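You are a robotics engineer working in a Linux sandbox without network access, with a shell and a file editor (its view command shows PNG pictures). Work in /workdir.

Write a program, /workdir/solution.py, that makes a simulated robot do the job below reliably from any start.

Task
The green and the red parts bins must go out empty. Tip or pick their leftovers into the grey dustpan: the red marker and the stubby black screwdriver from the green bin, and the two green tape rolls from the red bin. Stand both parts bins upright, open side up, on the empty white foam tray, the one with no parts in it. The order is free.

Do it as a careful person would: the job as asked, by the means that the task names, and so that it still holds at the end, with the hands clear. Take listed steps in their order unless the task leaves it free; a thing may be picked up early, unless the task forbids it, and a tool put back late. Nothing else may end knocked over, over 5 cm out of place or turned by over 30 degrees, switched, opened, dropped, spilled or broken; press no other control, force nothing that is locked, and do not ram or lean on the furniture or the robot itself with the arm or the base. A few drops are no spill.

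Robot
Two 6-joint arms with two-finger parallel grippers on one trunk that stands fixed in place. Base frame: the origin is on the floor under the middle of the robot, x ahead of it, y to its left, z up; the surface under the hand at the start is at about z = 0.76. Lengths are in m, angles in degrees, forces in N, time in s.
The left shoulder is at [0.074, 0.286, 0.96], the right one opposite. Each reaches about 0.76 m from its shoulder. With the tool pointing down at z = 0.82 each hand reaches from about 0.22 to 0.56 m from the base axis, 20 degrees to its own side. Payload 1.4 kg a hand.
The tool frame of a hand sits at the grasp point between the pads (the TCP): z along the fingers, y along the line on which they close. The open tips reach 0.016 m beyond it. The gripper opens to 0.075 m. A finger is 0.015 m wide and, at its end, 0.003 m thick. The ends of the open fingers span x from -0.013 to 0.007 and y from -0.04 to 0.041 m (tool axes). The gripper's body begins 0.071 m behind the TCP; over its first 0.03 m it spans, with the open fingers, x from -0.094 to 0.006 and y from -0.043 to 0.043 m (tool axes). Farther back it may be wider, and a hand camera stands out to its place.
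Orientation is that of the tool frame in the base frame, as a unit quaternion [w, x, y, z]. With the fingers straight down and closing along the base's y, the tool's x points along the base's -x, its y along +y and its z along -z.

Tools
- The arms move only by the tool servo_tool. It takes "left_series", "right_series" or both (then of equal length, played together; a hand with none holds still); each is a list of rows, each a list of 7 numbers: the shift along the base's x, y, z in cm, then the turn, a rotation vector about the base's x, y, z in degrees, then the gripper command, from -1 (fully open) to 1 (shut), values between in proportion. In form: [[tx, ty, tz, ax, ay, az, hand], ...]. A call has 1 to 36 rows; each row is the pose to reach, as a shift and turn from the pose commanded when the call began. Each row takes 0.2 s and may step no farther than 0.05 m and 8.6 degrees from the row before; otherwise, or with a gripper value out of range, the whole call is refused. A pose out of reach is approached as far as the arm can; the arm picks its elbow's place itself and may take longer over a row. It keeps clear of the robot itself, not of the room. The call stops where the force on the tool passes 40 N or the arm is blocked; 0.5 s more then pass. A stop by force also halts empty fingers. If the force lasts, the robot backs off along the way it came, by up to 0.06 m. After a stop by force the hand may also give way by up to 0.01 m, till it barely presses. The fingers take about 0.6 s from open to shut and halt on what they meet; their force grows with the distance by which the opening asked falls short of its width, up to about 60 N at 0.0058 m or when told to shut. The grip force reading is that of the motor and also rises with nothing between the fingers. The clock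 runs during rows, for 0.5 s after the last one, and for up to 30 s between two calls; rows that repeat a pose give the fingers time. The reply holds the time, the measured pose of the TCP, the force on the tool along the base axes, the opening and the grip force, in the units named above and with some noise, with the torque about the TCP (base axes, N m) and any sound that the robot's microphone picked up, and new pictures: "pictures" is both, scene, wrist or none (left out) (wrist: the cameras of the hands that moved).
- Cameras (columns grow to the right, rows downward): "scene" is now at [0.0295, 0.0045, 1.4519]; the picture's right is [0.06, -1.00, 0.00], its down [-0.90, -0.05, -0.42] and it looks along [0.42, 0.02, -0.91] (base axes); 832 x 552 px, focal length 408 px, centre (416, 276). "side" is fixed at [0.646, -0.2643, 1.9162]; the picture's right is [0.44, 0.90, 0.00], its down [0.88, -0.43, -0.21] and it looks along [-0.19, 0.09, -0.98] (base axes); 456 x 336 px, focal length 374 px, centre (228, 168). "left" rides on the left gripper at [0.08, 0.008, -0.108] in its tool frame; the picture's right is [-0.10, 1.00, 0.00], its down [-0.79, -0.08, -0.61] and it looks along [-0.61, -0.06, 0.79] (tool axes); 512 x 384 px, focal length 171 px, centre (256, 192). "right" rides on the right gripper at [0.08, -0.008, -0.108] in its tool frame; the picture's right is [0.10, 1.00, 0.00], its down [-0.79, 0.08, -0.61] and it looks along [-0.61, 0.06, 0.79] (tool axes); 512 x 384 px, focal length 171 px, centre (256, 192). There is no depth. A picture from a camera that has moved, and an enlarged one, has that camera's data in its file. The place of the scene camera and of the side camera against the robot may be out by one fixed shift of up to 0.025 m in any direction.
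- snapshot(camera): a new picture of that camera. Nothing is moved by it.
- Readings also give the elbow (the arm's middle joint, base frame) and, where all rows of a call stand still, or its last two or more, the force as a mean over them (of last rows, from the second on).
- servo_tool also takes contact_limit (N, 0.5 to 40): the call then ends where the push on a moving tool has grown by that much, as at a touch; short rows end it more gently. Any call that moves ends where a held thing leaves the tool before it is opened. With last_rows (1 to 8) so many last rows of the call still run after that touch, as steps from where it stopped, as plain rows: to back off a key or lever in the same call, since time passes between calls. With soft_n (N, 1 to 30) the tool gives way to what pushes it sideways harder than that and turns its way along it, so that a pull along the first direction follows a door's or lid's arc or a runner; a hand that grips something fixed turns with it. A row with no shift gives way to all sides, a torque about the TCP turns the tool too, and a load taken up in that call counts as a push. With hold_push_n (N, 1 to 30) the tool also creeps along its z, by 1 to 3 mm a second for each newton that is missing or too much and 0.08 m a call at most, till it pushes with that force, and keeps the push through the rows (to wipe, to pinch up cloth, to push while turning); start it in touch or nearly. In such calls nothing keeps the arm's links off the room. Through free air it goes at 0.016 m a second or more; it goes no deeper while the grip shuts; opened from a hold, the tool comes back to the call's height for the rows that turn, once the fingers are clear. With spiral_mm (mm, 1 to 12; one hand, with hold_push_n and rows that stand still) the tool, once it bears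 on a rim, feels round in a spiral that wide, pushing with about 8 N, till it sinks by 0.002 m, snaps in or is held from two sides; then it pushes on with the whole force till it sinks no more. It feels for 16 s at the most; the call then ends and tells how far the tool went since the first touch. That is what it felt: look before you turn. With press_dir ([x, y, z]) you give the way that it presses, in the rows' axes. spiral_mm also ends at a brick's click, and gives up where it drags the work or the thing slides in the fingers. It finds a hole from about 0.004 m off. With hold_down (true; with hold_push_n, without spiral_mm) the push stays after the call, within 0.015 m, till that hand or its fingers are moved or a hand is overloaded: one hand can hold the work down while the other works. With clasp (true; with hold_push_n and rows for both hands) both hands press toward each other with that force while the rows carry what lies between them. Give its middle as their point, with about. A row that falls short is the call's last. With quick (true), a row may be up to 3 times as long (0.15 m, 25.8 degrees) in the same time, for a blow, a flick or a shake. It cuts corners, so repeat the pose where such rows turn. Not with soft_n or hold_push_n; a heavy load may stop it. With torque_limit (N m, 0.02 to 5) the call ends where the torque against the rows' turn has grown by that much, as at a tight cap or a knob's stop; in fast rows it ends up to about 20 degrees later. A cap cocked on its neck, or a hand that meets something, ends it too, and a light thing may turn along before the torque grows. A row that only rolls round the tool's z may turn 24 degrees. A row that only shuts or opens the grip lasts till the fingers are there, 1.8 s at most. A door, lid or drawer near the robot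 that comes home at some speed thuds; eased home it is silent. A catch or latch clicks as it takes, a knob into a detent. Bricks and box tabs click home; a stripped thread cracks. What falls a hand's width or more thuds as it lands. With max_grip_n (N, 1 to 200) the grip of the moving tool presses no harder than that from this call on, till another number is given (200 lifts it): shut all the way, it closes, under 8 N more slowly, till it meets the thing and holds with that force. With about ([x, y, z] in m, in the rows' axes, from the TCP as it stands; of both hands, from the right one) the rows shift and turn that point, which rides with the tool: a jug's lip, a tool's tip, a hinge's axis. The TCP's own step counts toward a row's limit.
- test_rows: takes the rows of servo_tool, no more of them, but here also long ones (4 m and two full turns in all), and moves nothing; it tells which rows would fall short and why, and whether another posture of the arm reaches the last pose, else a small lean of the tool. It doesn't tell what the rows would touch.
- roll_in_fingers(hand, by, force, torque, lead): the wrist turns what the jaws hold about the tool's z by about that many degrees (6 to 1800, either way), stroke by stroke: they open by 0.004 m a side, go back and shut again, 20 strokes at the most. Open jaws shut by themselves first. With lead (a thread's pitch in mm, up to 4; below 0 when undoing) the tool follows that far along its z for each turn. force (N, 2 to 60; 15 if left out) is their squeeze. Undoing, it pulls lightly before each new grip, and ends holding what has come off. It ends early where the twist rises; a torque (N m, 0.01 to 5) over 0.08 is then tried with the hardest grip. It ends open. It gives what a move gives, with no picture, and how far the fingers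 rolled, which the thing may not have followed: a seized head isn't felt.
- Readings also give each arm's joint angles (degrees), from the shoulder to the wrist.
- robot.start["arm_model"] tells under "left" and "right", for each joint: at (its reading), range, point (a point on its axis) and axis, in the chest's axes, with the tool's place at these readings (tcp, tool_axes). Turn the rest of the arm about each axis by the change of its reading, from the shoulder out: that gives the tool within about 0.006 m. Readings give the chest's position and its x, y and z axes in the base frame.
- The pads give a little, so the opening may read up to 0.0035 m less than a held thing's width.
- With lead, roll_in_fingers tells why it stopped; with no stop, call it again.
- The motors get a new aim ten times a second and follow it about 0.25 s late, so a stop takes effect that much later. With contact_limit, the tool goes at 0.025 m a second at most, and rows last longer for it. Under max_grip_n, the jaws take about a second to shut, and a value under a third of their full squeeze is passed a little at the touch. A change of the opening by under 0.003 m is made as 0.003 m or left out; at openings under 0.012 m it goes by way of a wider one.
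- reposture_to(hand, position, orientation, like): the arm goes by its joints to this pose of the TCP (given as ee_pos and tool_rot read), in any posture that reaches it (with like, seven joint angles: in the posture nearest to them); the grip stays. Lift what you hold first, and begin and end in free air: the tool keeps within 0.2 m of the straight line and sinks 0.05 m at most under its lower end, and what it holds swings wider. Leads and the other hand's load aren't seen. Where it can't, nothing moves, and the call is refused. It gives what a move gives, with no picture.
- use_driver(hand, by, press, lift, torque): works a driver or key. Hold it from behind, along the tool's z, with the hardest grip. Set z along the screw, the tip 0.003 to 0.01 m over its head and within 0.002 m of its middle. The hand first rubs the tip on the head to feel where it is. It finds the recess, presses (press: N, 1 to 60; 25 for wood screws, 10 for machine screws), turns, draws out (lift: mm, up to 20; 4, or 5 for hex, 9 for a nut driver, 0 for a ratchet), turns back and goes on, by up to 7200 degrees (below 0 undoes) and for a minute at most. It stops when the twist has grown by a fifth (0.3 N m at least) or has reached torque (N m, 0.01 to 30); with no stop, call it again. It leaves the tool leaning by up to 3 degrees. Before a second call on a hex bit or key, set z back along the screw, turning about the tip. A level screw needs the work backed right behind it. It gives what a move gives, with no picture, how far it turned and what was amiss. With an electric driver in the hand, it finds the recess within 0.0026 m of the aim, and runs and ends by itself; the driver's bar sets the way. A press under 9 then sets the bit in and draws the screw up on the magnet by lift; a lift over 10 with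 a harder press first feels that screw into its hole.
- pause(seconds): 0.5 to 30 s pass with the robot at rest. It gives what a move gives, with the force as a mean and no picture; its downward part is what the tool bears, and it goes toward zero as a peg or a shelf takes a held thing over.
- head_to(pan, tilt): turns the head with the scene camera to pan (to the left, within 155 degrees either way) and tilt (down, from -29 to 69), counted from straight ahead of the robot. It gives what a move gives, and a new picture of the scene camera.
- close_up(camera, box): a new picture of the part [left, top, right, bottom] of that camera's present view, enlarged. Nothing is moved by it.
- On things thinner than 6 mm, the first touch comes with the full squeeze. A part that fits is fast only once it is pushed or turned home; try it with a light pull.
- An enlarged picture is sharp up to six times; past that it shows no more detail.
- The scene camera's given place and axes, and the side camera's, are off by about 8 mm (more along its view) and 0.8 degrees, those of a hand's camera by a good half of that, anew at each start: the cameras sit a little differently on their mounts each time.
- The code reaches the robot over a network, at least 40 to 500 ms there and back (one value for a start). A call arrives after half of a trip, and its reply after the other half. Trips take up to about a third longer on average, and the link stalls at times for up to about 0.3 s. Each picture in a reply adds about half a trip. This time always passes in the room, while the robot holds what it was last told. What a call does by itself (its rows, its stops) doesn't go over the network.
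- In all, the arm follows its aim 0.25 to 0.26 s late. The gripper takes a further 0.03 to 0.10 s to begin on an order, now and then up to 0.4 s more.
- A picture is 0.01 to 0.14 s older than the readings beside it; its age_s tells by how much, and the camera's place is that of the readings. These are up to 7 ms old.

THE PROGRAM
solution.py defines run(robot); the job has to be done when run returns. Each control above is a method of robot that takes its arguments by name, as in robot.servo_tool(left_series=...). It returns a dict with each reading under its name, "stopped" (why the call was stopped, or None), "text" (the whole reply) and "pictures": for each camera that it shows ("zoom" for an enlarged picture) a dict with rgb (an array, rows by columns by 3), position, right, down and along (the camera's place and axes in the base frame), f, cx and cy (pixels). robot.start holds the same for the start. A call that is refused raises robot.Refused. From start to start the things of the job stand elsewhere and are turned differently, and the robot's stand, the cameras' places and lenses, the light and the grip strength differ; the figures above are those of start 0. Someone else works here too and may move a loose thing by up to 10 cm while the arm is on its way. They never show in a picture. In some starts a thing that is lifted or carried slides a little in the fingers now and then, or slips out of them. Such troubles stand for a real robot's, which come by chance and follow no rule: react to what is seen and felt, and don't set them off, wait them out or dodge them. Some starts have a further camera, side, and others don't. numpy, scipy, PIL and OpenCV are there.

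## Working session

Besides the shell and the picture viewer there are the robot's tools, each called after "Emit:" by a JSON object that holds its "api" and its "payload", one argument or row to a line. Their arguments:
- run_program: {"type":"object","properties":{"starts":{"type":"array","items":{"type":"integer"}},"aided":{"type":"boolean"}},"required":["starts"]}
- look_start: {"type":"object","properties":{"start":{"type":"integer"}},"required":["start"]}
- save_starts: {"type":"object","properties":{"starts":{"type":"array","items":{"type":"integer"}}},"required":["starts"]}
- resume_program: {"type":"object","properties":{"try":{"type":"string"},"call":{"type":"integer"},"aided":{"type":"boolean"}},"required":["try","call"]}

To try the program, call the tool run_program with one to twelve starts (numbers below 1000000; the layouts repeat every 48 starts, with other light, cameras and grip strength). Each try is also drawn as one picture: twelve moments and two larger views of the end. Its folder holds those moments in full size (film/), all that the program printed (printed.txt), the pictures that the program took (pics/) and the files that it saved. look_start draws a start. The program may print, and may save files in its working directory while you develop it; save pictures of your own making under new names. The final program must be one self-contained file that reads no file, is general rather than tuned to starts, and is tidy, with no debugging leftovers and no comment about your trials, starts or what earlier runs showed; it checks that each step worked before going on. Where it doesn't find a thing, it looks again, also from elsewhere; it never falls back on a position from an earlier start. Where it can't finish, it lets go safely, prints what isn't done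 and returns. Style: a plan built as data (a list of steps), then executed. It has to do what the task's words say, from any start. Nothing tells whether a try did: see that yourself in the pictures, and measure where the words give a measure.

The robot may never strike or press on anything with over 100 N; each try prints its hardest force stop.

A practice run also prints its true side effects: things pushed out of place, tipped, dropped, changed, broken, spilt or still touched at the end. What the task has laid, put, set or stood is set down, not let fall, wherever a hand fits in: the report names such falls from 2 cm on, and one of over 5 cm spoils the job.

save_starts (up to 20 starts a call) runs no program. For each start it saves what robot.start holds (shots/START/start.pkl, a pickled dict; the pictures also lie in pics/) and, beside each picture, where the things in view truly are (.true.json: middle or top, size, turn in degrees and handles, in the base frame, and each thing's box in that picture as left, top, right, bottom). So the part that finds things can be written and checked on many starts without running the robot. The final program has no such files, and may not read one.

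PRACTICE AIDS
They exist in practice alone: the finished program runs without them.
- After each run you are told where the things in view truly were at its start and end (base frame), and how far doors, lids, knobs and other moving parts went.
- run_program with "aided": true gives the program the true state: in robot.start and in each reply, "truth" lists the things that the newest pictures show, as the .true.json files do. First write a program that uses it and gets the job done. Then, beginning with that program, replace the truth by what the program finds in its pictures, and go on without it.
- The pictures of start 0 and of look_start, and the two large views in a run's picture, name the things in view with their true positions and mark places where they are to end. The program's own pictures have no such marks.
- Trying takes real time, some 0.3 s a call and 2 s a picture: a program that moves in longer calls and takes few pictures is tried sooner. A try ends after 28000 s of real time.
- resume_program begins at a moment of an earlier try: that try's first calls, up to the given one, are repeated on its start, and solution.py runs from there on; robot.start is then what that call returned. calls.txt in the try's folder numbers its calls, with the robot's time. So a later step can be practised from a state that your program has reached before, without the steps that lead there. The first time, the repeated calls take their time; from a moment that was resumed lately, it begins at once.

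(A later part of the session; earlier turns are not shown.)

```bash
cd /workdir; cat src/e_job.py
```

```text
# ---------------------------------------------------------------- the job

class Job:
    """What is known of the bench, and the skills that work on it."""

    HEAD = [(0, 58), (12, 62), (-12, 52)]

    def __init__(self, robot):
        self.robot, self.arms = robot, [Arm(robot, hand) for hand in SIDE]
        self.things = {name: Thing(name, kind, colour) for name, kind, colour in THINGS}
        self.pan, self.tray, self.bench = self.things["dustpan"], self.things["tray"], Thing("bench", "bench", "bench")
        self.bins = [thing for thing in self.things.values() if thing.kind == "bin"]
        self.items, self.refuge, self.made_room, self.lifted = [], None, set(), set()
        self.head, self.overview, self.scene_fix, self.gains = None, None, None, None

    def others(self, thing=None):
        return [other for other in self.things.values() if other is not thing and other.pose is not None]

    def walls(self, but=None):
        return walls_of([thing for thing in self.others() + self.items if thing is not but])

    @property
    def picker(self):
        """The arm on the side of the dustpan."""
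        return min(self.arms, key=lambda arm: np.linalg.norm(arm_base(arm.hand) - self.pan.pose.pos))

    def level_under(self, thing, point):
        on_tray = thing.kind == "bin" and self.tray.pose is not None and self.tray.holds(point)
        return BENCH + FLOORS["tray"][2] * on_tray

    # ---- seeing

    def scene_view(self, reply):
        picture = reply["pictures"].get("zoom") or reply["pictures"]["scene"]
        if self.gains is None:
            self.gains = white_balance(picture["rgb"])
        view = View(picture, self.gains)
        view.pose = view.pose @ (self.scene_fix or Pose())
        view.hidden = view.cover([solid for arm in self.arms for solid in arm.solids()], int(0.02 * view.f))
        return view

    def close_up(self, things):
        """An enlarged picture of some things from the scene camera."""
        pixels = self.overview.pixels(np.vstack([solid for thing in things for solid in thing.solids()]))
        low, high = np.maximum(pixels.min(0) - 25, 0), np.minimum(pixels.max(0) + 25, self.overview.shape[::-1])
        return self.scene_view(self.robot.close_up(camera="scene", box=[*map(int, low), *map(int, high)]))

    def track(self, view, things):
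        """Follow things in a scene picture, and search for those that have gone. Tells which are missing."""
        missing = []
        for thing in things:
            others = self.others(thing)
            turns = both_ways(TURNS) if thing.kind == "bin" else TURNS
            score, pose = (0, None) if thing.pose is None else refit(view, thing, thing.pose, others, turns, 0.04)
            if score < 0.55:
                found = search(view, thing, others, lambda point: self.level_under(thing, point))
                score, pose = max((score, pose), found, key=first)
                DEV.say("   search", thing.name, round(score, 2))  # DEV
            if score > 0.4:
                thing.pose = pose.at_height(self.level_under(thing, pose.pos))
            else:
                missing.append(thing.name)
        return missing

    def locate(self, things):
        """Find things with the scene camera, turning the head if they don't show."""
        for head in self.HEAD:
            turned, self.head = head != self.head, head
            reply = self.robot.head_to(pan=head[0], tilt=head[1]) if turned else self.robot.snapshot(camera="scene")
            self.overview = self.scene_view(reply)
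            missing = self.track(self.overview, things)
            if not missing:
                return
        raise Trouble("cannot find the " + " or the ".join(missing))

    def correct_camera(self, view):
        """Fit the scene camera's pose to the things. The tray is nearly square, so both of its turns are tried."""
        given, things = view.pose, self.others()
        for _ in range(2):
            fits = []
            for yaw in (0, 90):
                view.pose = given
                trials = [thing.copy_at(thing.pose.moved(by=UP * yaw * (thing is self.tray))) for thing in things]
                align(view, trials, [0.015] * 3 + [0.8] * 3, [level_play(0.05, 10)] * len(things), [14, 10, 7, 5, 3, 3])
                fits.append((sum(trial.match for trial in trials), view.pose, trials))
                DEV.say("   camera", yaw, [round(t.match, 2) for t in trials], view.pose.pos - given.pos)  # DEV
            _, view.pose, trials = max(fits, key=first)
            for thing, trial in zip(things, trials):
                thing.pose = trial.pose
            self.track(view, self.bins)
        self.scene_fix, self.bench.pose = given.inverse() @ view.pose, Pose([bench_edge(view), 0, BENCH])

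    def survey(self):
        """Find all the things, and the leftovers that the scene camera sees."""
        self.locate(self.things.values())
        view = self.overview
        if self.scene_fix is None:
            self.correct_camera(view)
        align(view, self.others(), np.zeros(6), [level_play(0.05, 10)] * len(THINGS), [8, 5, 3, 3, 3])
        DEV.seen("survey", self, view)  # DEV
        homes = [self.pan] + [thing for thing in self.bins if not self.tray.holds(thing.pose.pos)]
        self.note(self.close_up(homes), homes)

    def note(self, view, homes):
        """Bring the leftovers known up to date with a picture of these things.

        Only a kind that has been lifted can be in the dustpan. A leftover that no longer shows there may be covered,
        so it is kept in mind with a score of 0.
        """
        things = self.others()
        sought = [(kind, home) for home in homes for kind in LEFTOVERS if home is not self.pan or kind in self.lifted]
        found = [item for kind, home in sought for item in spot(view, kind, home, things)
                 if home is not self.bench or not any(thing.holds(item.pose.pos) for thing in things)]
        unseen = [old for old in self.items
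                  if old.home not in homes or old.score < SEEN or old.part_shown(view, things) < 0.7]
        unseen += [Leftover(old.kind, old.home, old.local, 0) for old in self.items if old.in_pan and old not in unseen]
        self.items = []
        for item in sorted(found + unseen, key=lambda item: -item.score * (1 if item in found else 0.5)):
            alike = [other for other in self.items if other.kind == item.kind]
            if len(alike) < LEFTOVERS[item.kind]["count"] and all(item.distance(other) > 0.045 for other in alike):
                self.items.append(item)
        DEV.noted(self, view, homes, found)  # DEV

    def recheck(self, things):
        """Follow things with the scene camera while an arm is at work. Tells those that have been moved."""
        view, moved = self.scene_view(self.robot.snapshot(camera="scene")), []
        for thing in things:
            score, pose = refit(view, thing, thing.pose, self.others(thing), TURNS, loyalty=0.15)
            distance, angle = pose.gap(thing.pose)
            DEV.say("   recheck", thing.name, round(score, 2), round(distance, 3), round(angle))  # DEV
            if score > 0.45 and (distance > 0.025 or angle > 10):
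                thing.pose = pose.at_height(self.level_under(thing, pose.pos))
                moved.append(thing)
        return moved

    def look(self, arm, close=False):
        """Work out from a picture of the hand camera where the hand truly is among the things.

        From close by the walls glare, so there a poor fit is left unused instead of being taken for a change.
        """
        view, tool, things = arm.view(), arm.pose, self.others()
        for rechecked in (False, True):
            priors = [thing.pose for thing in things]
            align(view, things, arm.doubt, [level_play(0.002, 0.5)] * len(things), [30, 24, 18, 12, 8, 5], tool.pos)
            align(view, things, arm.doubt / 3, [level_play(0.003, 1)] * len(things), [8, 5, 3, 3, 3], tool.pos)
            DEV.seen("look", self, view, arm, tool, view.pose @ arm.mount.inverse())  # DEV
            matches = [thing.match for thing in things if thing.seen > 40] or [1]
            if min(matches) > 0.62 or (rechecked and np.mean(matches) > 0.4):
                arm.locate(view.pose @ arm.mount.inverse())
                return view
            view.pose = tool @ arm.mount
            for thing, pose in zip(things, priors):
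                thing.pose = pose
            if close:
                return view
            if rechecked or (self.recheck(things) and not arm.loaded):
                break
        raise Trouble("the things are not where they were")

    def watch(self, arm, parts_bin, taken, lifted):
        """See how a bin hangs in the fingers and where it truly is. Tells the tool's pose in its frame."""
        held = arm.hold_on(parts_bin, taken) if lifted else taken
        parts_bin.pose, things = arm.pose @ held.inverse(), self.others()
        play = [0.015, 0.015, 0.006, 4, 4, 4] if lifted else level_play(0.015, 4)
        plays = [play if thing is parts_bin else level_play(0.004, 1) for thing in things]
        view = self.close_up([parts_bin, self.tray])
        align(view, things, np.zeros(6), plays, [36, 28, 20, 14, 8, 5, 3, 3])
        DEV.seen("watch", self, view, arm, arm.pose, parts_bin.pose @ held)  # DEV
        if not arm.loaded or (parts_bin.seen > 40 and parts_bin.match < 0.2):
            raise Trouble(f"the {parts_bin.name} is not in the hand as it was")
        arm.locate(parts_bin.pose @ held)
        doubtful = [thing for thing in self.others(parts_bin) if thing.seen > 60 and thing.match < 0.55]
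        if doubtful:
            self.recheck(doubtful)
        return held

    def peer_into(self, home, is_found):
        """Look with a hand camera at the parts of a floor that the scene camera cannot see."""
        xs, ys, _ = FLOORS[home.kind]
        points = home.pose.put(patch(np.add(xs, [0.025, -0.025]), np.add(ys, [0.025, -0.025]), 0.02) + UP * 0.02)
        if home is self.bench:
            points = points[[not any(thing.holds(point, -0.02) for thing in self.others()) for point in points]]
        hidden = ~in_sight(self.overview.pose.pos[None], points, self.walls())[0]
        weights = np.where(hidden, 1.0, 0.001 if home is self.bench else 0.2)
        for _ in range(2):
            views = [(*plan_view(arm, points, weights, self.walls()), arm) for arm in self.arms]
            worth, pose, shown, arm = max(views, key=lambda view: view[0] * (1.3 if view[3] is self.picker else 1))
            if worth < 1 or is_found():
                return
            self.go(arm, pose, arm.WIDEST)
            self.note(self.look(arm), [home])
            weights = weights * ~shown + 1e-3

    def find(self, step):
        """A leftover that is not yet in the dustpan; none if enough of its kind turn out to lie there."""
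        def alike():
            return [item for item in self.items if item.kind == step.kind]

        def loose():
            return [item for item in alike() if not item.in_pan]

        def is_found():
            return loose() or self.is_cleared(step)

        source = self.things[step.bin]
        homes = [source, self.pan] if all(item.score for item in alike()) else [self.pan, source]
        for home in homes + [self.bench] + [thing for thing in self.bins if thing is not source]:
            if not is_found() and home is self.bench:
                self.withdraw()
                self.note(self.close_up([home]), [home])
            if not is_found():
                self.peer_into(home, is_found)
        if loose():
            return max(loose(), key=lambda item: item.score + (item.home is source))
        if len(alike()) < step.count:
            raise Trouble(f"cannot find the {step.kind}")
        if not self.is_cleared(step):
            print(f"The {step.kind} shows nowhere else, so it counts as lying where it was laid in the dustpan.")
        for item in alike():
            item.score = KNOWN
        return None

    # ---- moving

    def go(self, arm, pose, opening):
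        for other in self.arms:
            if other is not arm:
                other.park()
        arm.travel(pose, opening)

    def withdraw(self):
        """Put down what a hand still holds, and take the hands up and out of the way."""
        for arm in self.arms:
            if arm.loaded:
                above, rest = self.refuge
                try:
                    arm.glide(arm.drawn_in(arm.pose.at_height(max(arm.pose.pos[2], above.pos[2]))), above, step=0.012)
                except Trouble:
                    rest = arm.pose.at_height(rest.pos[2])
                arm.lower(rest)
            if arm.opening == 0 and arm.width > 0.0012:
                arm.grip(arm.width + 0.014)
            near = [thing for thing in self.others() if np.linalg.norm(thing.pose.pos - arm.pose.pos) < 0.3]
            top = max([thing.top for thing in near], default=BENCH + BIN_HEIGHT)
            way = arm.pose.toward(hover(arm.pose, top), np.linspace(0, 1, 12))
            way = way[arm.margin(way) > 0.05]
            if len(way.pos) and way.pos[-1, 2] > arm.pose.pos[2] + 0.01:
                arm.glide(way[-1], step=0.015)
            arm.park()

    def hover_over(self, arm, item):
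        """Bring the open hand over a leftover. Tells the leftover as seen from there, and how to take it."""
        grip, _ = plan_pick(arm, item, self.walls(item))
        self.go(arm, arm.drawn_in(hover(item.pose @ grip.pose)), grip.opening)
        for _ in range(4):
            self.note(self.look(arm), [item.home])
            alike = [new for new in self.items if new.kind == item.kind and new.home is item.home and not new.in_pan]
            if not alike:
                raise Trouble(f"the {item.kind} is not where it was")
            item = min(alike, key=item.distance)
            grip, _ = plan_pick(arm, item, self.walls(item), arm.pose)
            DEV.say("   pick", item.kind, round(grip.cost, 1), grip.opening, grip.stroke)  # DEV
            if grip.cost > 20:
                raise Trouble(f"the hand has no room to take the {item.kind}")
            distance, angle = arm.pose.gap(hover(item.pose @ grip.pose))
            arm.opening = grip.opening
            arm.settle(hover(item.pose @ grip.pose))
            if distance < 0.012 and angle < 6:
                break
        return item, grip

    def reach_for(self, arm, item):
        """Bring the fingers down to just above a leftover. Tells where it lies and how to take it."""
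        item, grip = self.hover_over(arm, item)
        self.items.remove(item)
        above = UP * (2 * LEFTOVERS[item.kind]["middle"] + 0.011)
        if arm.lower((item.pose @ grip.pose).moved(above)) > 0.01:
            raise Trouble("the hand met something on its way down")
        view, across = self.look(arm, close=True), arm.pose.rot[:, 1] * [1, 1, 0]
        seen = [new.pose.pos - item.pose.pos for new in spot(view, item.kind, item.home, self.others())]
        offsets = [offset @ across for offset in seen if np.linalg.norm(offset) < 0.04 and abs(offset @ across) < 0.01]
        DEV.say("   close", np.round(offsets, 4), round(item.part_shown(view, self.others()), 2))  # DEV
        if seen and not offsets and item.part_shown(view, self.others()) > 0.6:
            raise Trouble(f"the {item.kind} is not where it was")
        place = item.pose.moved(across * offsets[0]) if offsets and not grip.stroke else item.pose
        arm.settle((place @ grip.pose).moved(above), 0.005)
        return place, grip

    @staticmethod
    def rake(arm, place, grip):
        """Draw a leftover away from a wall with the shut fingers."""
        arm.lower(place @ grip.pose, tries=1)
        end = (place @ grip.pose).moved(grip.stroke * place.rot[:, 1])
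        arm.follow(arm.line([end.at_height(max(end.pos[2], arm.pose.pos[2] - 0.005))], 0.004), contact_limit=20)

    def pick(self, arm, kind, place, grip):
        """Take a leftover and lift it clear. Tells how the hand holds it."""
        if arm.lower(place @ grip.pose) > 0.007:
            raise Trouble(f"the fingers came down on the {kind}")
        self.refuge = (hover(arm.pose), arm.pose)
        arm.grip(0, 25)
        DEV.say("   width", arm.width)  # DEV
        if abs(arm.width - grip.width) > 0.006:
            arm.grip(grip.opening)
            raise Trouble(f"the fingers missed the {kind}")
        self.lifted.add(kind)
        held = place.inverse() @ arm.pose
        held = held.moved(held.rot[:, 1] * ((grip.pose.pos - held.pos) @ held.rot[:, 1]))
        arm.glide(arm.drawn_in(hover(arm.pose)), step=0.012)
        return Grips(held, min(grip.width + 0.014, arm.WIDEST), grip.width, 0)

    def lay(self, arm, kind, grip, wishes):
        """Lay the leftover in the hand into the dustpan."""
        place = plan_drop(arm, kind, grip, self.pan, wishes, self.others(), self.items)
        arm.glide(arm.drawn_in(hover(self.pan.pose @ place @ grip.pose)))
        for move, height in ((arm.glide, 0.07), (arm.settle, 0.055)):
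            planned = self.pan.pose
            self.look(arm)
            if self.pan.pose.gap(planned)[0] > 0.015:
                place = plan_drop(arm, kind, grip, self.pan, wishes, self.others(), self.items)
            rest = self.pan.pose @ place @ grip.pose
            self.refuge = (rest.moved(UP * 0.07), rest)
            move(rest.moved(UP * height))
        if arm.lower(rest, press=0.003) > 0.03:
            raise Trouble("something is in the way in the dustpan")
        if not arm.loaded:
            raise Trouble(f"the {kind} has left the hand")
        arm.grip(grip.opening)
        self.items.append(Leftover(kind, self.pan, place, 0))

    def take(self, arm, parts_bin, grip):
        """Take a bin by a side wall. Tells the tool's pose in its frame."""
        self.go(arm, parts_bin.pose @ grip.pose.at_height(BIN_HEIGHT + 0.045), grip.opening)
        for attempt in range(3):
            self.look(arm)
            above = parts_bin.pose @ grip.pose.at_height(BIN_HEIGHT + 0.028)
            distance = arm.pose.gap(above)[0]
            arm.settle(above)
            if attempt and distance < 0.006:
                break
        if arm.lower(parts_bin.pose @ grip.pose) > 0.008:
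            raise Trouble(f"the fingers came down on the {parts_bin.name}")
        if self.recheck([parts_bin]):
            raise Trouble(f"the {parts_bin.name} is not where it was")
        self.refuge = (arm.pose, arm.pose)
        arm.grip(0)
        DEV.say("   width", arm.width)  # DEV
        if not arm.loaded or arm.width > grip.width + 0.004:
            arm.grip(grip.opening)
            raise Trouble(f"the fingers missed the {parts_bin.name}")
        taken = parts_bin.pose.inverse() @ arm.pose
        taken.pos[1] = grip.pose.pos[1]
        return taken

    def lift(self, arm, parts_bin, taken, above):
        """Lift a bin straight up and check that the fingers still have a good hold. Tells how they hold it."""
        start = parts_bin.pose
        self.refuge = (arm.drawn_in(above @ taken), arm.pose)
        arm.glide(self.refuge[0], step=0.012)
        held = self.watch(arm, parts_bin, taken, True)
        self.refuge = (arm.drawn_in(above @ held), start @ held)
        if held.pos[2] > taken.pos[2] + 0.018:
            raise Trouble(f"the {parts_bin.name} has slid in the fingers")
        return held

    def carry(self, parts_bin, base, place):
        """Slide or lift a bin to a place on the bench or the tray."""
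        others = self.others(parts_bin)
        cost, arm, grip = plan_carry(self.arms, parts_bin.pose, base.pose @ place, others)
        if cost > 20:
            raise Trouble(f"no hand can move the {parts_bin.name}")
        DEV.say("   carry", parts_bin.name, round(cost, 1), arm.hand, grip.pose.pos, grip.opening, place.pos, round(place.yaw), "tilt", round(180 - grip.pose.tilt))  # DEV
        taken = self.take(arm, parts_bin, grip)
        way = carry_way(parts_bin.pose, base.pose @ place, others)
        lifted = way.pos[0, 2] > BENCH + 0.01
        held = self.lift(arm, parts_bin, taken, way[0]) if lifted else taken
        short = np.flatnonzero(np.linalg.norm((way.pos - way.pos[-1])[:, :2], axis=1) > 0.025)
        if len(short):
            arm.glide(*[arm.drawn_in(way[k] @ held) for k in short], step=0.03)
            held = self.watch(arm, parts_bin, taken, lifted)
        for _ in range(3):
            above = (base.pose @ place).at_height(way.pos[-1, 2])
            arm.settle(above @ held, 0.008)
            held = self.watch(arm, parts_bin, taken, lifted)
            distance, angle = parts_bin.pose.gap(above)
            if distance < 0.007 and angle < 2.5:
                break
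        goal = base.pose @ place
        self.refuge = (above @ held, goal @ held)
        if above.pos[2] > goal.pos[2] + 0.02:
            arm.settle(goal.moved(UP * 0.016) @ held, 0.005)
        if arm.lower(goal @ held, press=0.006) > 0.016:
            raise Trouble(f"something is under the {parts_bin.name}")
        arm.grip(RELEASE)
        parts_bin.pose = goal

    def make_room(self, parts_bin):
        """Move a bin to where it can be emptied and taken on from. Tells whether there was a better place."""
        items, others = [item for item in self.items if item.home is parts_bin], self.others(parts_bin)
        _, goal = plan_shift(self.arms, self.picker, parts_bin, items, self.tray, others, self.bench.pose.pos[0])
        if goal is None or np.all(np.less(goal.gap(parts_bin.pose), [0.015, 7])):
            return False
        self.carry(parts_bin, self.bench, self.bench.pose.inverse() @ goal)
        return True

    # ---- the steps

    def attempt(self, *actions):
        """Do some actions one after the other. Tells whether they all went as planned."""
        try:
            for action in actions:
                action()
        except (Trouble, self.robot.Refused) as trouble:
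            print("Trouble:", trouble)
            return False
        return True

    def take_stock(self):
        """Take the hands away and look over the bench, several times if need be. Tells whether that worked."""
        return any(self.attempt(self.withdraw, self.survey) for _ in range(5))

    def is_cleared(self, step):
        """Whether so many leftovers of a kind have been seen in the dustpan."""
        return sum(item.kind == step.kind and item.in_pan and item.score > 0 for item in self.items) >= step.count

    def clear(self, step):
        """Bring one leftover into the dustpan; or first its bin within easy reach, or itself away from a wall."""
        arm, item = self.picker, self.find(step)
        if item is None:
            return
        _, stretch = plan_pick(arm, item, self.walls(item))
        if stretch > (10 if step in self.made_room else 0.7) and item.home.kind == "bin" and self.make_room(item.home):
            self.made_room.add(step)
            return
        place, grip = self.reach_for(arm, item)
        if grip.stroke:
            self.rake(arm, place, grip)
        else:
            self.lay(arm, step.kind, self.pick(arm, step.kind, place, grip), step.wishes)

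    def is_stood(self, step):
        """Whether a bin stands on the tray and leaves room there for the other."""
        parts_bin = self.things[step.bin]
        stood = [thing for thing in self.bins
                 if all(self.tray.holds(point, -0.003) for point in thing.pose.put(FOOTPRINT * 0.97))]
        if stood != [parts_bin]:
            return parts_bin in stood
        return tray_slots(parts_bin.pose, self.tray, stood, 0)[1].min() < 10

    def stand(self, step):
        """Stand a bin on the tray, or first move it to where a hand can take it there."""
        parts_bin = self.things[step.bin]
        if any(item.home is parts_bin for item in self.items):
            raise Trouble(f"the {step.bin} is not empty")
        cost, slot = plan_stand(self.arms, parts_bin.pose, self.tray, self.others(parts_bin), SIDE[self.picker.hand])
        if cost > 4 and self.make_room(parts_bin):
            return
        if cost > 20:
            raise Trouble(f"no hand can take the {step.bin} to the tray")
        self.carry(parts_bin, self.tray, self.tray.pose.inverse() @ slot)


# ---------------------------------------------------------------- the plan

THINGS = [("tray", "tray", "white"), ("red bin", "bin", "red"), ("green bin", "bin", "green"),
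          ("dustpan", "pan", "grey")]

# Each step has its check, its skill and its bin. For a leftover it also has the kind, how many of that kind are in
# the dustpan afterwards, and the places wished for in the dustpan's frame, the best one first.
Step = namedtuple("Step", "purpose is_done act bin kind count wishes", defaults=(None, 0, ()))
PLAN = [
    Step("a tape roll into the dustpan", Job.is_cleared, Job.clear,
         "red bin", "tape", 1, ((0.08, 0.09),)),
    Step("the other tape roll into the dustpan", Job.is_cleared, Job.clear,
         "red bin", "tape", 2, ((0.01, 0.05), (0.08, 0.01))),
    Step("the red bin onto the tray", Job.is_stood, Job.stand, "red bin"),
    Step("the marker into the dustpan", Job.is_cleared, Job.clear,
         "green bin", "marker", 1, ((0.045, -0.1),)),
    Step("the screwdriver into the dustpan", Job.is_cleared, Job.clear,
         "green bin", "screwdriver", 1, ((0.045, -0.035),)),
    Step("the green bin onto the tray", Job.is_stood, Job.stand, "green bin"),
]
TRIES_IN_A_ROW, MOST_TRIES = 5, 10


def run(robot):
    """Look at the bench, do the first step of the plan that isn't done, and so on till all are seen to be done.

    A step that keeps failing waits till the others have had their turn, as they may clear its way.
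    """
    job, tried, left = Job(robot), [], PLAN
    while job.take_stock():
        left = [step for step in PLAN if not step.is_done(job, step)]
        step = min(left, key=lambda step: tried.count(step) // TRIES_IN_A_ROW, default=None)
        if step is None or tried.count(step) == MOST_TRIES:
            break
        tried.append(step)
        print("Next:", step.purpose)
        job.attempt(lambda: step.act(job, step))
    print("Not done: " + "; ".join(step.purpose for step in left) if left else "All done.")
```

```bash
cd /workdir; cat src/b_view.py
```

```text
# ---------------------------------------------------------------- pictures

def white_balance(rgb):
    """Gains that make the brightest colourless parts of a picture neutral."""
    pixels = cv2.GaussianBlur(rgb, (0, 0), 1.0).reshape(-1, 3).astype(np.float32) + 1
    gains = np.ones(3, np.float32)
    for limit in (0.4, 0.2, 0.1):
        even = pixels * gains
        plain = pixels[(np.ptp(even, axis=1) < limit * even.max(1)) & (pixels.max(1) < 245)]
        bright = np.median(plain[plain.sum(1) >= np.percentile(plain.sum(1), 93)], axis=0)
        gains = bright.mean() / bright
    return gains


class View:
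    """A picture, the pose of its camera, and how well each pixel matches the colours that matter."""

    def __init__(self, picture, gains):
        axes = np.array([picture[name] for name in ("right", "down", "along")]).T
        self.pose = Pose(picture["position"], Rotation.from_matrix(axes).as_matrix())
        self.f, self.centre = picture["f"], np.array([picture["cx"], picture["cy"]]) - 0.5
        self.rgb = cv2.GaussianBlur(picture["rgb"].astype(np.float32) * (gains / 255).astype(np.float32), (0, 0), 0.7)
        self.shape = self.rgb.shape[:2]
        self.hidden = np.zeros(self.shape, np.float32)
        hue, sat, value = cv2.split(cv2.cvtColor(self.rgb, cv2.COLOR_RGB2HSV))
        value = value / np.percentile(value, 99)
        chroma = sat * value / (value + 0.02)
        grey = 1 - ramp(chroma, 0.17, 0.32)
        self.colour = {
            "red": ramp(chroma, 0.3, 0.48) * ramp(abs(wrap(hue - 2)), 26, 14),
            "green": ramp(chroma, 0.16, 0.3) * ramp(hue, 70, 90) * ramp(hue, 156, 140),
            "bench": ramp(chroma, 0.2, 0.35) * ramp(hue, 140, 156) * ramp(hue, 215, 200),
            "grey": grey,
            "white": grey * ramp(value, 0.25, 0.42),
            "black": (1 - ramp(chroma, 0.22, 0.38)) * ramp(value, 0.42, 0.3)}

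    def pixels(self, points):
        local = self.pose.local(points)
        return local[..., :2] / np.maximum(local[..., 2:], 1e-3) * self.f + self.centre

    @staticmethod
    def read(image, pixels, outside=0.0):
        grid = np.clip(pixels, -9, 2e4).astype(np.float32).reshape(-1, 2)
        rows = np.vstack([grid, np.zeros((1000 - len(grid) % 1000, 2), np.float32)]).reshape(-1, 1000, 2)
        found = cv2.remap(image, rows, None, cv2.INTER_LINEAR, borderValue=outside)
        return found.reshape(-1, *image.shape[2:])[:len(grid)].reshape(pixels.shape[:-1] + image.shape[2:])

    def hulls(self, solids):
        """The outline of each convex solid, in pixels and in the camera's frame."""
        near = 0.012
        for solid in solids:
            local = self.pose.local(solid)
            front, back = local[local[:, 2] > near], local[local[:, 2] <= near]
            if len(front) == 0:
                continue
            part = (front[:, None, 2:] - near) / (front[:, None, 2:] - back[None, :, 2:])
            local = np.vstack([front, (front[:, None] + part * (back[None] - front[:, None])).reshape(-1, 3)])
            pixels = local[:, :2] / local[:, 2:] * self.f + self.centre
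            order = cv2.convexHull(pixels.astype(np.float32), returnPoints=False)[:, 0]
            yield pixels[order], local[order]

    def cover(self, solids, grow=0):
        """The pixels that these solids cover."""
        mask = np.zeros(self.shape, np.uint8)
        for pixels, _ in self.hulls(solids):
            cv2.fillConvexPoly(mask, np.round(pixels * 8).astype(np.int32), 1, shift=3)
        if grow:
            mask = cv2.dilate(mask, cv2.getStructuringElement(cv2.MORPH_ELLIPSE, (2 * grow + 1,) * 2))
        return mask.astype(np.float32)

    def outline(self, solids, step=5.0):
        """Points on the silhouette of these solids, and its outward normals in the picture."""
        points, normals = [np.zeros((0, 3))], [np.zeros((0, 2))]
        for pixels, local in self.hulls(solids):
            edges = np.roll(pixels, -1, axis=0) - pixels
            for i, length in enumerate(np.linalg.norm(edges, axis=1)):
                a, b = local[i], local[(i + 1) % len(local)]
                if length > step:
                    part = (np.arange(int(length / step))[:, None] + 0.5) / int(length / step)
                    points.append(((1 - part) * a / a[2] + part * b / b[2]) / ((1 - part) / a[2] + part / b[2]))
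                    normals.append(np.tile([edges[i, 1] / length, -edges[i, 0] / length], (len(part), 1)))
        points, normals = self.pose.put(np.vstack(points)), np.vstack(normals)
        pixels = self.pixels(points)
        keep = (self.read(self.cover(solids), pixels + 2 * normals, 1.0) < 0.3) & \
               (self.read(self.hidden, pixels, 1.0) < 0.3)
        return points[keep], normals[keep]

    def edge_offsets(self, colour, points, normals, reach):
        """How far along each normal the colour ends, and whether it clearly does."""
        steps = np.arange(-reach - 3, reach + 4)
        lines = self.pixels(points)[:, None] + steps[None, :, None] * normals[:, None]
        level, hidden = self.read(self.colour[colour], lines), self.read(self.hidden, lines, 1.0)
        count, rows = 2 * reach + 1, np.arange(len(points))
        fall = sum(level[:, k:k + count] - level[:, 4 + k:4 + k + count] for k in range(3)) / 3
        fall *= sum(hidden[:, k:k + count] for k in (0, 3, 6)) < 0.3
        best = np.argmax(fall - 0.25 * abs(steps[3:-3]) / reach, axis=1)
        near = level[rows[:, None], best[:, None] + np.arange(7)]
        drops = np.maximum(near[:, :-1] - near[:, 1:], 0) ** 2 + 1e-6
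        return best - reach + drops @ np.arange(-2.5, 3) / drops.sum(1), fall[rows, best] > 0.35


class Thing:
    """A bin, the dustpan or the tray."""

    def __init__(self, name, kind, colour, pose=None):
        self.name, self.kind, self.colour, self.pose = name, kind, colour, pose
        self.match, self.seen = 0.0, 0
        body = np.vstack(SOLIDS[kind][:4])
        self.box = np.c_[body.min(0), body.max(0)]

    def copy_at(self, pose):
        return Thing(self.name, self.kind, self.colour, pose)

    @property
    def top(self):
        return self.pose.pos[2] + self.box[2, 1]

    def solids(self):
        return [self.pose.put(solid) for solid in SOLIDS[self.kind]]

    def walls(self):
        return [(self.pose, box) for box in WALLS.get(self.kind, [])]

    def holds(self, point, margin=0.0):
        """Whether a point lies over this thing's inner floor."""
        local = self.pose.local(point)
        return all(low + margin <= value <= high - margin for value, (low, high) in zip(local, FLOORS[self.kind][:2]))


def walls_of(things):
    return [wall for thing in things for wall in thing.walls()]


def in_sight(eyes, points, walls):
    """For each eye and each point, whether none of the walls stands between them."""
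    clear = np.ones((len(eyes), len(points)), bool)
    for frame, box in walls:
        start = frame.local(eyes)[:, None]
        way = frame.local(points) - start + 1e-9
        ends = np.stack([(limit - start) / way for limit in np.transpose(box)])
        enter, leave = ends.min(0).max(-1), ends.max(0).min(-1)
        clear &= (enter >= leave) | (enter > 0.98) | (leave < 0)
    return clear


def visible_outline(view, thing, others):
    points, normals = view.outline(thing.solids())
    boxes = [(other.pose, other.box + [-0.003, 0.003]) for other in others if other is not thing]
    keep = in_sight(view.pose.pos[None], points, boxes)[0]
    return points[keep], normals[keep]


def judge(view, thing, others):
    """Note how much of the silhouette of a thing's body shows, and how well its colour ends there."""
    points, normals = visible_outline(view, thing, others)
    body = thing.pose.local(points)[:, 0] > thing.box[0, 0] - 0.002
    thing.seen, thing.match = body.sum(), 0.0
    if thing.seen > 30:
        miss, clear = view.edge_offsets(thing.colour, points, normals, 3)
        beyond = view.pixels(points) + 6 * normals
        spill = view.read(view.colour[thing.colour], beyond) * (1 - view.read(view.hidden, beyond))
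        thing.match = np.mean(np.where(clear, ramp(abs(miss), 3.5, 1), -spill)[body])


def align(view, things, camera_play, plays, reaches, pivot=None):
    """Fit the silhouettes of the things to the picture by moving them and the camera.

    A play is the expected error of a pose: three shifts (m) and three turns (degrees). The camera turns about
    the pivot. The reaches are the search distances in pixels, one for each round.
    """
    pivot = Pose(view.pose.pos if pivot is None else pivot)
    mount, priors = pivot.inverse() @ view.pose, [pivot] + [thing.pose for thing in things]
    play = np.concatenate([camera_play, *plays]).astype(float)
    state = np.zeros(len(play))
    for reach in reaches:
        rows, misses = [np.zeros((0, len(play)))], [np.zeros(0)]
        for k, thing in enumerate(things, 1):
            points, normals = visible_outline(view, thing, things)
            if len(points) == 0:
                continue
            miss, clear = view.edge_offsets(thing.colour, points, normals, reach)
            points, normals, local = points[clear], normals[clear], view.pose.local(points[clear])
            slope = np.c_[normals, -np.sum(normals * local[:, :2], axis=1) / local[:, 2]] * view.f / local[:, 2:]
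            slope = slope @ view.pose.rot.T
            row = np.zeros((len(points), len(play)))
            row[:, :6] = -np.c_[slope, np.radians(np.cross(points - pivot.pos - state[:3] * play[:3], slope))]
            row[:, 6 * k:6 * k + 6] = np.c_[slope, np.radians(np.cross(points - thing.pose.pos, slope))]
            rows.append(row * play)
            misses.append(miss[clear])
        rows, misses, change = np.vstack(rows), np.concatenate(misses), np.zeros(len(play))
        for width in (reach / 2, reach / 4, reach / 6):
            weight = 1 / (1 + ((misses - rows @ change) / max(width, 0.8)) ** 2) / (1 + reach / 3) ** 2
            change = np.linalg.solve(rows.T @ (rows * weight[:, None]) + np.eye(len(play)),
                                     rows.T @ (weight * misses) - state)
        state += change
        poses = [prior.moved(move[:3], move[3:]) for prior, move in zip(priors, (state * play).reshape(-1, 6))]
        view.pose = poses[0] @ mount
        for thing, pose in zip(things, poses[1:]):
            thing.pose = pose
    for thing in things:
        judge(view, thing, things)


def level_play(shift, yaw):
    """The play of a thing that stands on a level top."""
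    return [shift, shift, 0, 0, 0, yaw]


TURNS = range(-30, 31, 10)


def refit(view, thing, pose, others, turns, loyalty=0.0):
    """Fit a thing's silhouette within a hand's width of a pose, starting from these turns of it: match, pose.

    A fit elsewhere has to beat the one at that pose by the loyalty.
    """
    shifts = patch((-0.12, 0.12), (-0.12, 0.12), 0.008)
    around = [solid for other in others if other.pose.pos[2] > pose.pos[2] - 0.01 for solid in other.solids()]
    free = 1 - np.maximum(view.hidden, view.cover(around))
    layers, starts, fits = cv2.blur(np.dstack([view.colour[thing.colour] * free, free]), (5, 5)), [], []
    for yaw in turns:
        trial = thing.copy_at(pose.moved(by=yaw * UP))
        points, normals = view.outline(trial.solids())
        pixels = view.pixels(points + shifts[:, None])
        inner, outer = (view.read(layers, pixels + side * normals) for side in (-4, 4))
        contrast = np.sum(inner[..., 0] * outer[..., 1] - outer[..., 0] * inner[..., 1], axis=1)
        starts.append((contrast.max(), trial.pose.moved(shifts[np.argmax(contrast)])))
    for start in [pose] + [start for _, start in sorted(starts, key=first)[-4:]]:
        trial = thing.copy_at(start)
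        align(view, [trial], np.zeros(6), [[0.02, 0.02, 0.005, 0, 0, 8]], [8, 5, 3, 3])
        judge(view, trial, others)
        fits.append((trial.match - loyalty * (start is not pose), trial.pose))
    return max(fits, key=first)


def bench_edge(view):
    """How far ahead of the robot the bench begins."""
    xs = np.arange(0.1, 0.6, 0.002)
    lines = block(xs, np.arange(-0.6, 0.6, 0.01), [BENCH]).reshape(len(xs), -1, 3)
    share = view.read(view.colour["bench"], view.pixels(lines)).mean(1)
    return xs[np.argmax(share > 0.15)]


def search(view, thing, others, height):
    """Look for a thing all over the bench, fitting its silhouette to the likeliest blobs of its colour: match, pose."""
    cell, (xs, ys) = 0.005, WORK_AREA
    grid = block(np.arange(xs[0] - 0.2, xs[1] + 0.3, cell), np.arange(ys[0] - 0.3, ys[1] + 0.3, cell), [0])
    grid = grid.reshape(len(np.unique(grid[:, 0])), -1, 3)
    middle, half = thing.box.mean(1), np.ptp(thing.box, axis=1) / 2
    plan = view.read(view.colour[thing.colour] * (1 - view.hidden), view.pixels(grid + UP * (BENCH + middle[2])))
    inner, outer = (int(2 * size / cell) | 1 for size in (half[:2].min(), half[:2].max() + 0.04))
    blobs = 1.6 * cv2.blur(plan, (inner, inner)) - cv2.blur(plan, (outer, outer))
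    blobs[(grid[..., 0] < xs[0]) | (grid[..., 0] > xs[1]) | (grid[..., 1] < ys[0]) | (grid[..., 1] > ys[1])] = -1
    fits, turns = [], range(-90, 90 if thing.kind == "tray" else 270, 10)
    while len(fits) < 4 and not any(score > 0.7 for score, _ in fits):
        centre = grid[np.unravel_index(np.argmax(blobs), blobs.shape)]
        blobs[np.linalg.norm(grid - centre, axis=2) < 0.12] = -1
        fits.append(refit(view, thing, Pose.flat(*centre[:2], height(centre), 0), others, turns))
    return max(fits, key=first)


def floor_in_view(view, home, things, model):
    """The pixels that would show a leftover on a thing's floor: not behind walls, nor by grazing rays."""
    (xs, ys, floor), eye, walls = FLOORS[home.kind], view.pose.pos, walls_of(things)
    if model["mark"][1] == "black":
        walls += [(thing.pose, DARK_LIP) for thing in things if thing.kind == "pan"]
    level = home.pose.pos[2] + floor + model["height"]
    lowest = 0 if home.kind == "bench" else level
    walls = [pose.put(block(x, y, (np.clip(lowest - pose.pos[2], *z), z[1]))) for pose, (x, y, z) in walls]
    steep = view.cover([rings(1.5 * (eye[2] - level)) + [*eye[:2], level]])
    free = 1 - np.maximum(view.hidden, view.cover(walls, 1))
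    return view.cover([home.pose.put(block(xs, ys, [floor + model["height"]]))]) * steep * free


# The least score of a leftover that is seen, and the score of one that is known to be there though it hardly shows.
SEEN, KNOWN = 0.45, 0.2


class Leftover:
    """A leftover, the thing that it lies on or in, its pose in that thing's frame, and how clearly it was seen."""

    def __init__(self, kind, home, local, score):
        self.kind, self.home, self.local, self.score = kind, home, local, score

    @property
    def pose(self):
        return self.home.pose @ self.local

    @property
    def in_pan(self):
        return self.home.kind == "pan" and self.local.pos[0] < 0.1

    def walls(self):
        return [(self.pose, box) for box in LEFTOVERS[self.kind]["body"]]

    def distance(self, other):
        return np.linalg.norm(self.pose.pos - other.pose.pos)

    def part_shown(self, view, things):
        """How much of it would have to show in this picture."""
        model = LEFTOVERS[self.kind]
        points = self.pose.put(model["looks"][0][1] + UP * model["height"])
        return view.read(floor_in_view(view, self.home, things, model), view.pixels(points)).mean()


def spot(view, kind, home, things):
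    """The leftovers of one kind that a picture shows on or in a thing."""
    model, (xs, ys, floor) = LEFTOVERS[kind], FLOORS[home.kind]
    plane = home.pose @ Pose(UP * (floor + model["height"]))
    shown = floor_in_view(view, home, things, model)
    layers = {name: np.dstack([view.colour[name] * shown, shown]) for name, *_ in model["looks"]}

    def placed(points, centres, yaws):
        return centres[:, None] + np.einsum("nij,pj->npi", turn(yaws[:, None] * UP), points)

    def sample(name, *placing):
        return view.read(layers[name], view.pixels(plane.put(placed(*placing)))).mean(1).T

    def rate(centres, yaws):
        score, seen = 0, 0
        for name, inside, outsides, weight in model["looks"]:
            hit, part = sample(name, inside, centres, yaws)
            around = [sample(name, outside, centres, yaws) for outside in outsides]
            spills = [(spill + 0.02) / (rim + 0.08) for spill, rim in around]
            score += weight * (1.1 * hit / (part + 0.1) - (np.mean(spills, axis=0) + np.max(spills, axis=0)) / 2)
            seen += weight * part
        return score * ramp(seen, 0.15, 0.45)

    marks, (mark, colour) = patch(xs, ys, 0.004), model["mark"]
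    marks = marks[view.read(layers[colour], view.pixels(plane.put(marks)))[:, 0] > 0.5]
    if colour == home.colour or len(marks) == 0:
        return []
    yaws = np.tile(np.array(model["turns"], float), len(marks))
    marks = np.repeat(marks, len(model["turns"]), axis=0)
    centres = marks - turn(yaws[:, None] * UP) @ mark
    body = placed(np.vstack([block(*box) for box in model["body"]]), centres, yaws)
    low, high = np.array([xs[0], ys[0]]), np.array([np.inf if home.kind == "pan" else xs[1], ys[1]])
    fits = np.all((body[..., :2] > low - 0.008) & (body[..., :2] < high + 0.008), axis=(1, 2))
    scores = np.zeros(len(yaws))
    for part in np.array_split(np.flatnonzero(fits), fits.sum() // 5000 + 1) if fits.any() else []:
        scores[part] = rate(centres[part], yaws[part])
    found = []
    while scores.max() > 0.3 and len(found) <= model["count"]:
        centre, yaw = centres[np.argmax(scores)], yaws[np.argmax(scores)]
        for span in (0.004, 0.002):
            steps = np.linspace(-span, span, 7)
            near = block(steps, steps, [0] if kind == "tape" else steps * 2000)
            score = rate(centre + near * [1, 1, 0], yaw + near[:, 2])
            weight = np.exp((score - score.max()) / 0.01)
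            shift = weight @ near / weight.sum()
            centre, yaw = centre + shift * [1, 1, 0], yaw + shift[2]
        scores[np.linalg.norm(centres - centre, axis=1) < 0.05] = 0
        scores[np.linalg.norm(marks - centre - turn(yaw * UP) @ mark, axis=1) < 0.03] *= kind == "tape"
        found.append(Leftover(kind, home, Pose.flat(*centre[:2], floor, yaw * (kind != "tape")), score.max()))
    return [item for item in found if item.score > SEEN + 0.08 * (home.kind == "bench")]
```

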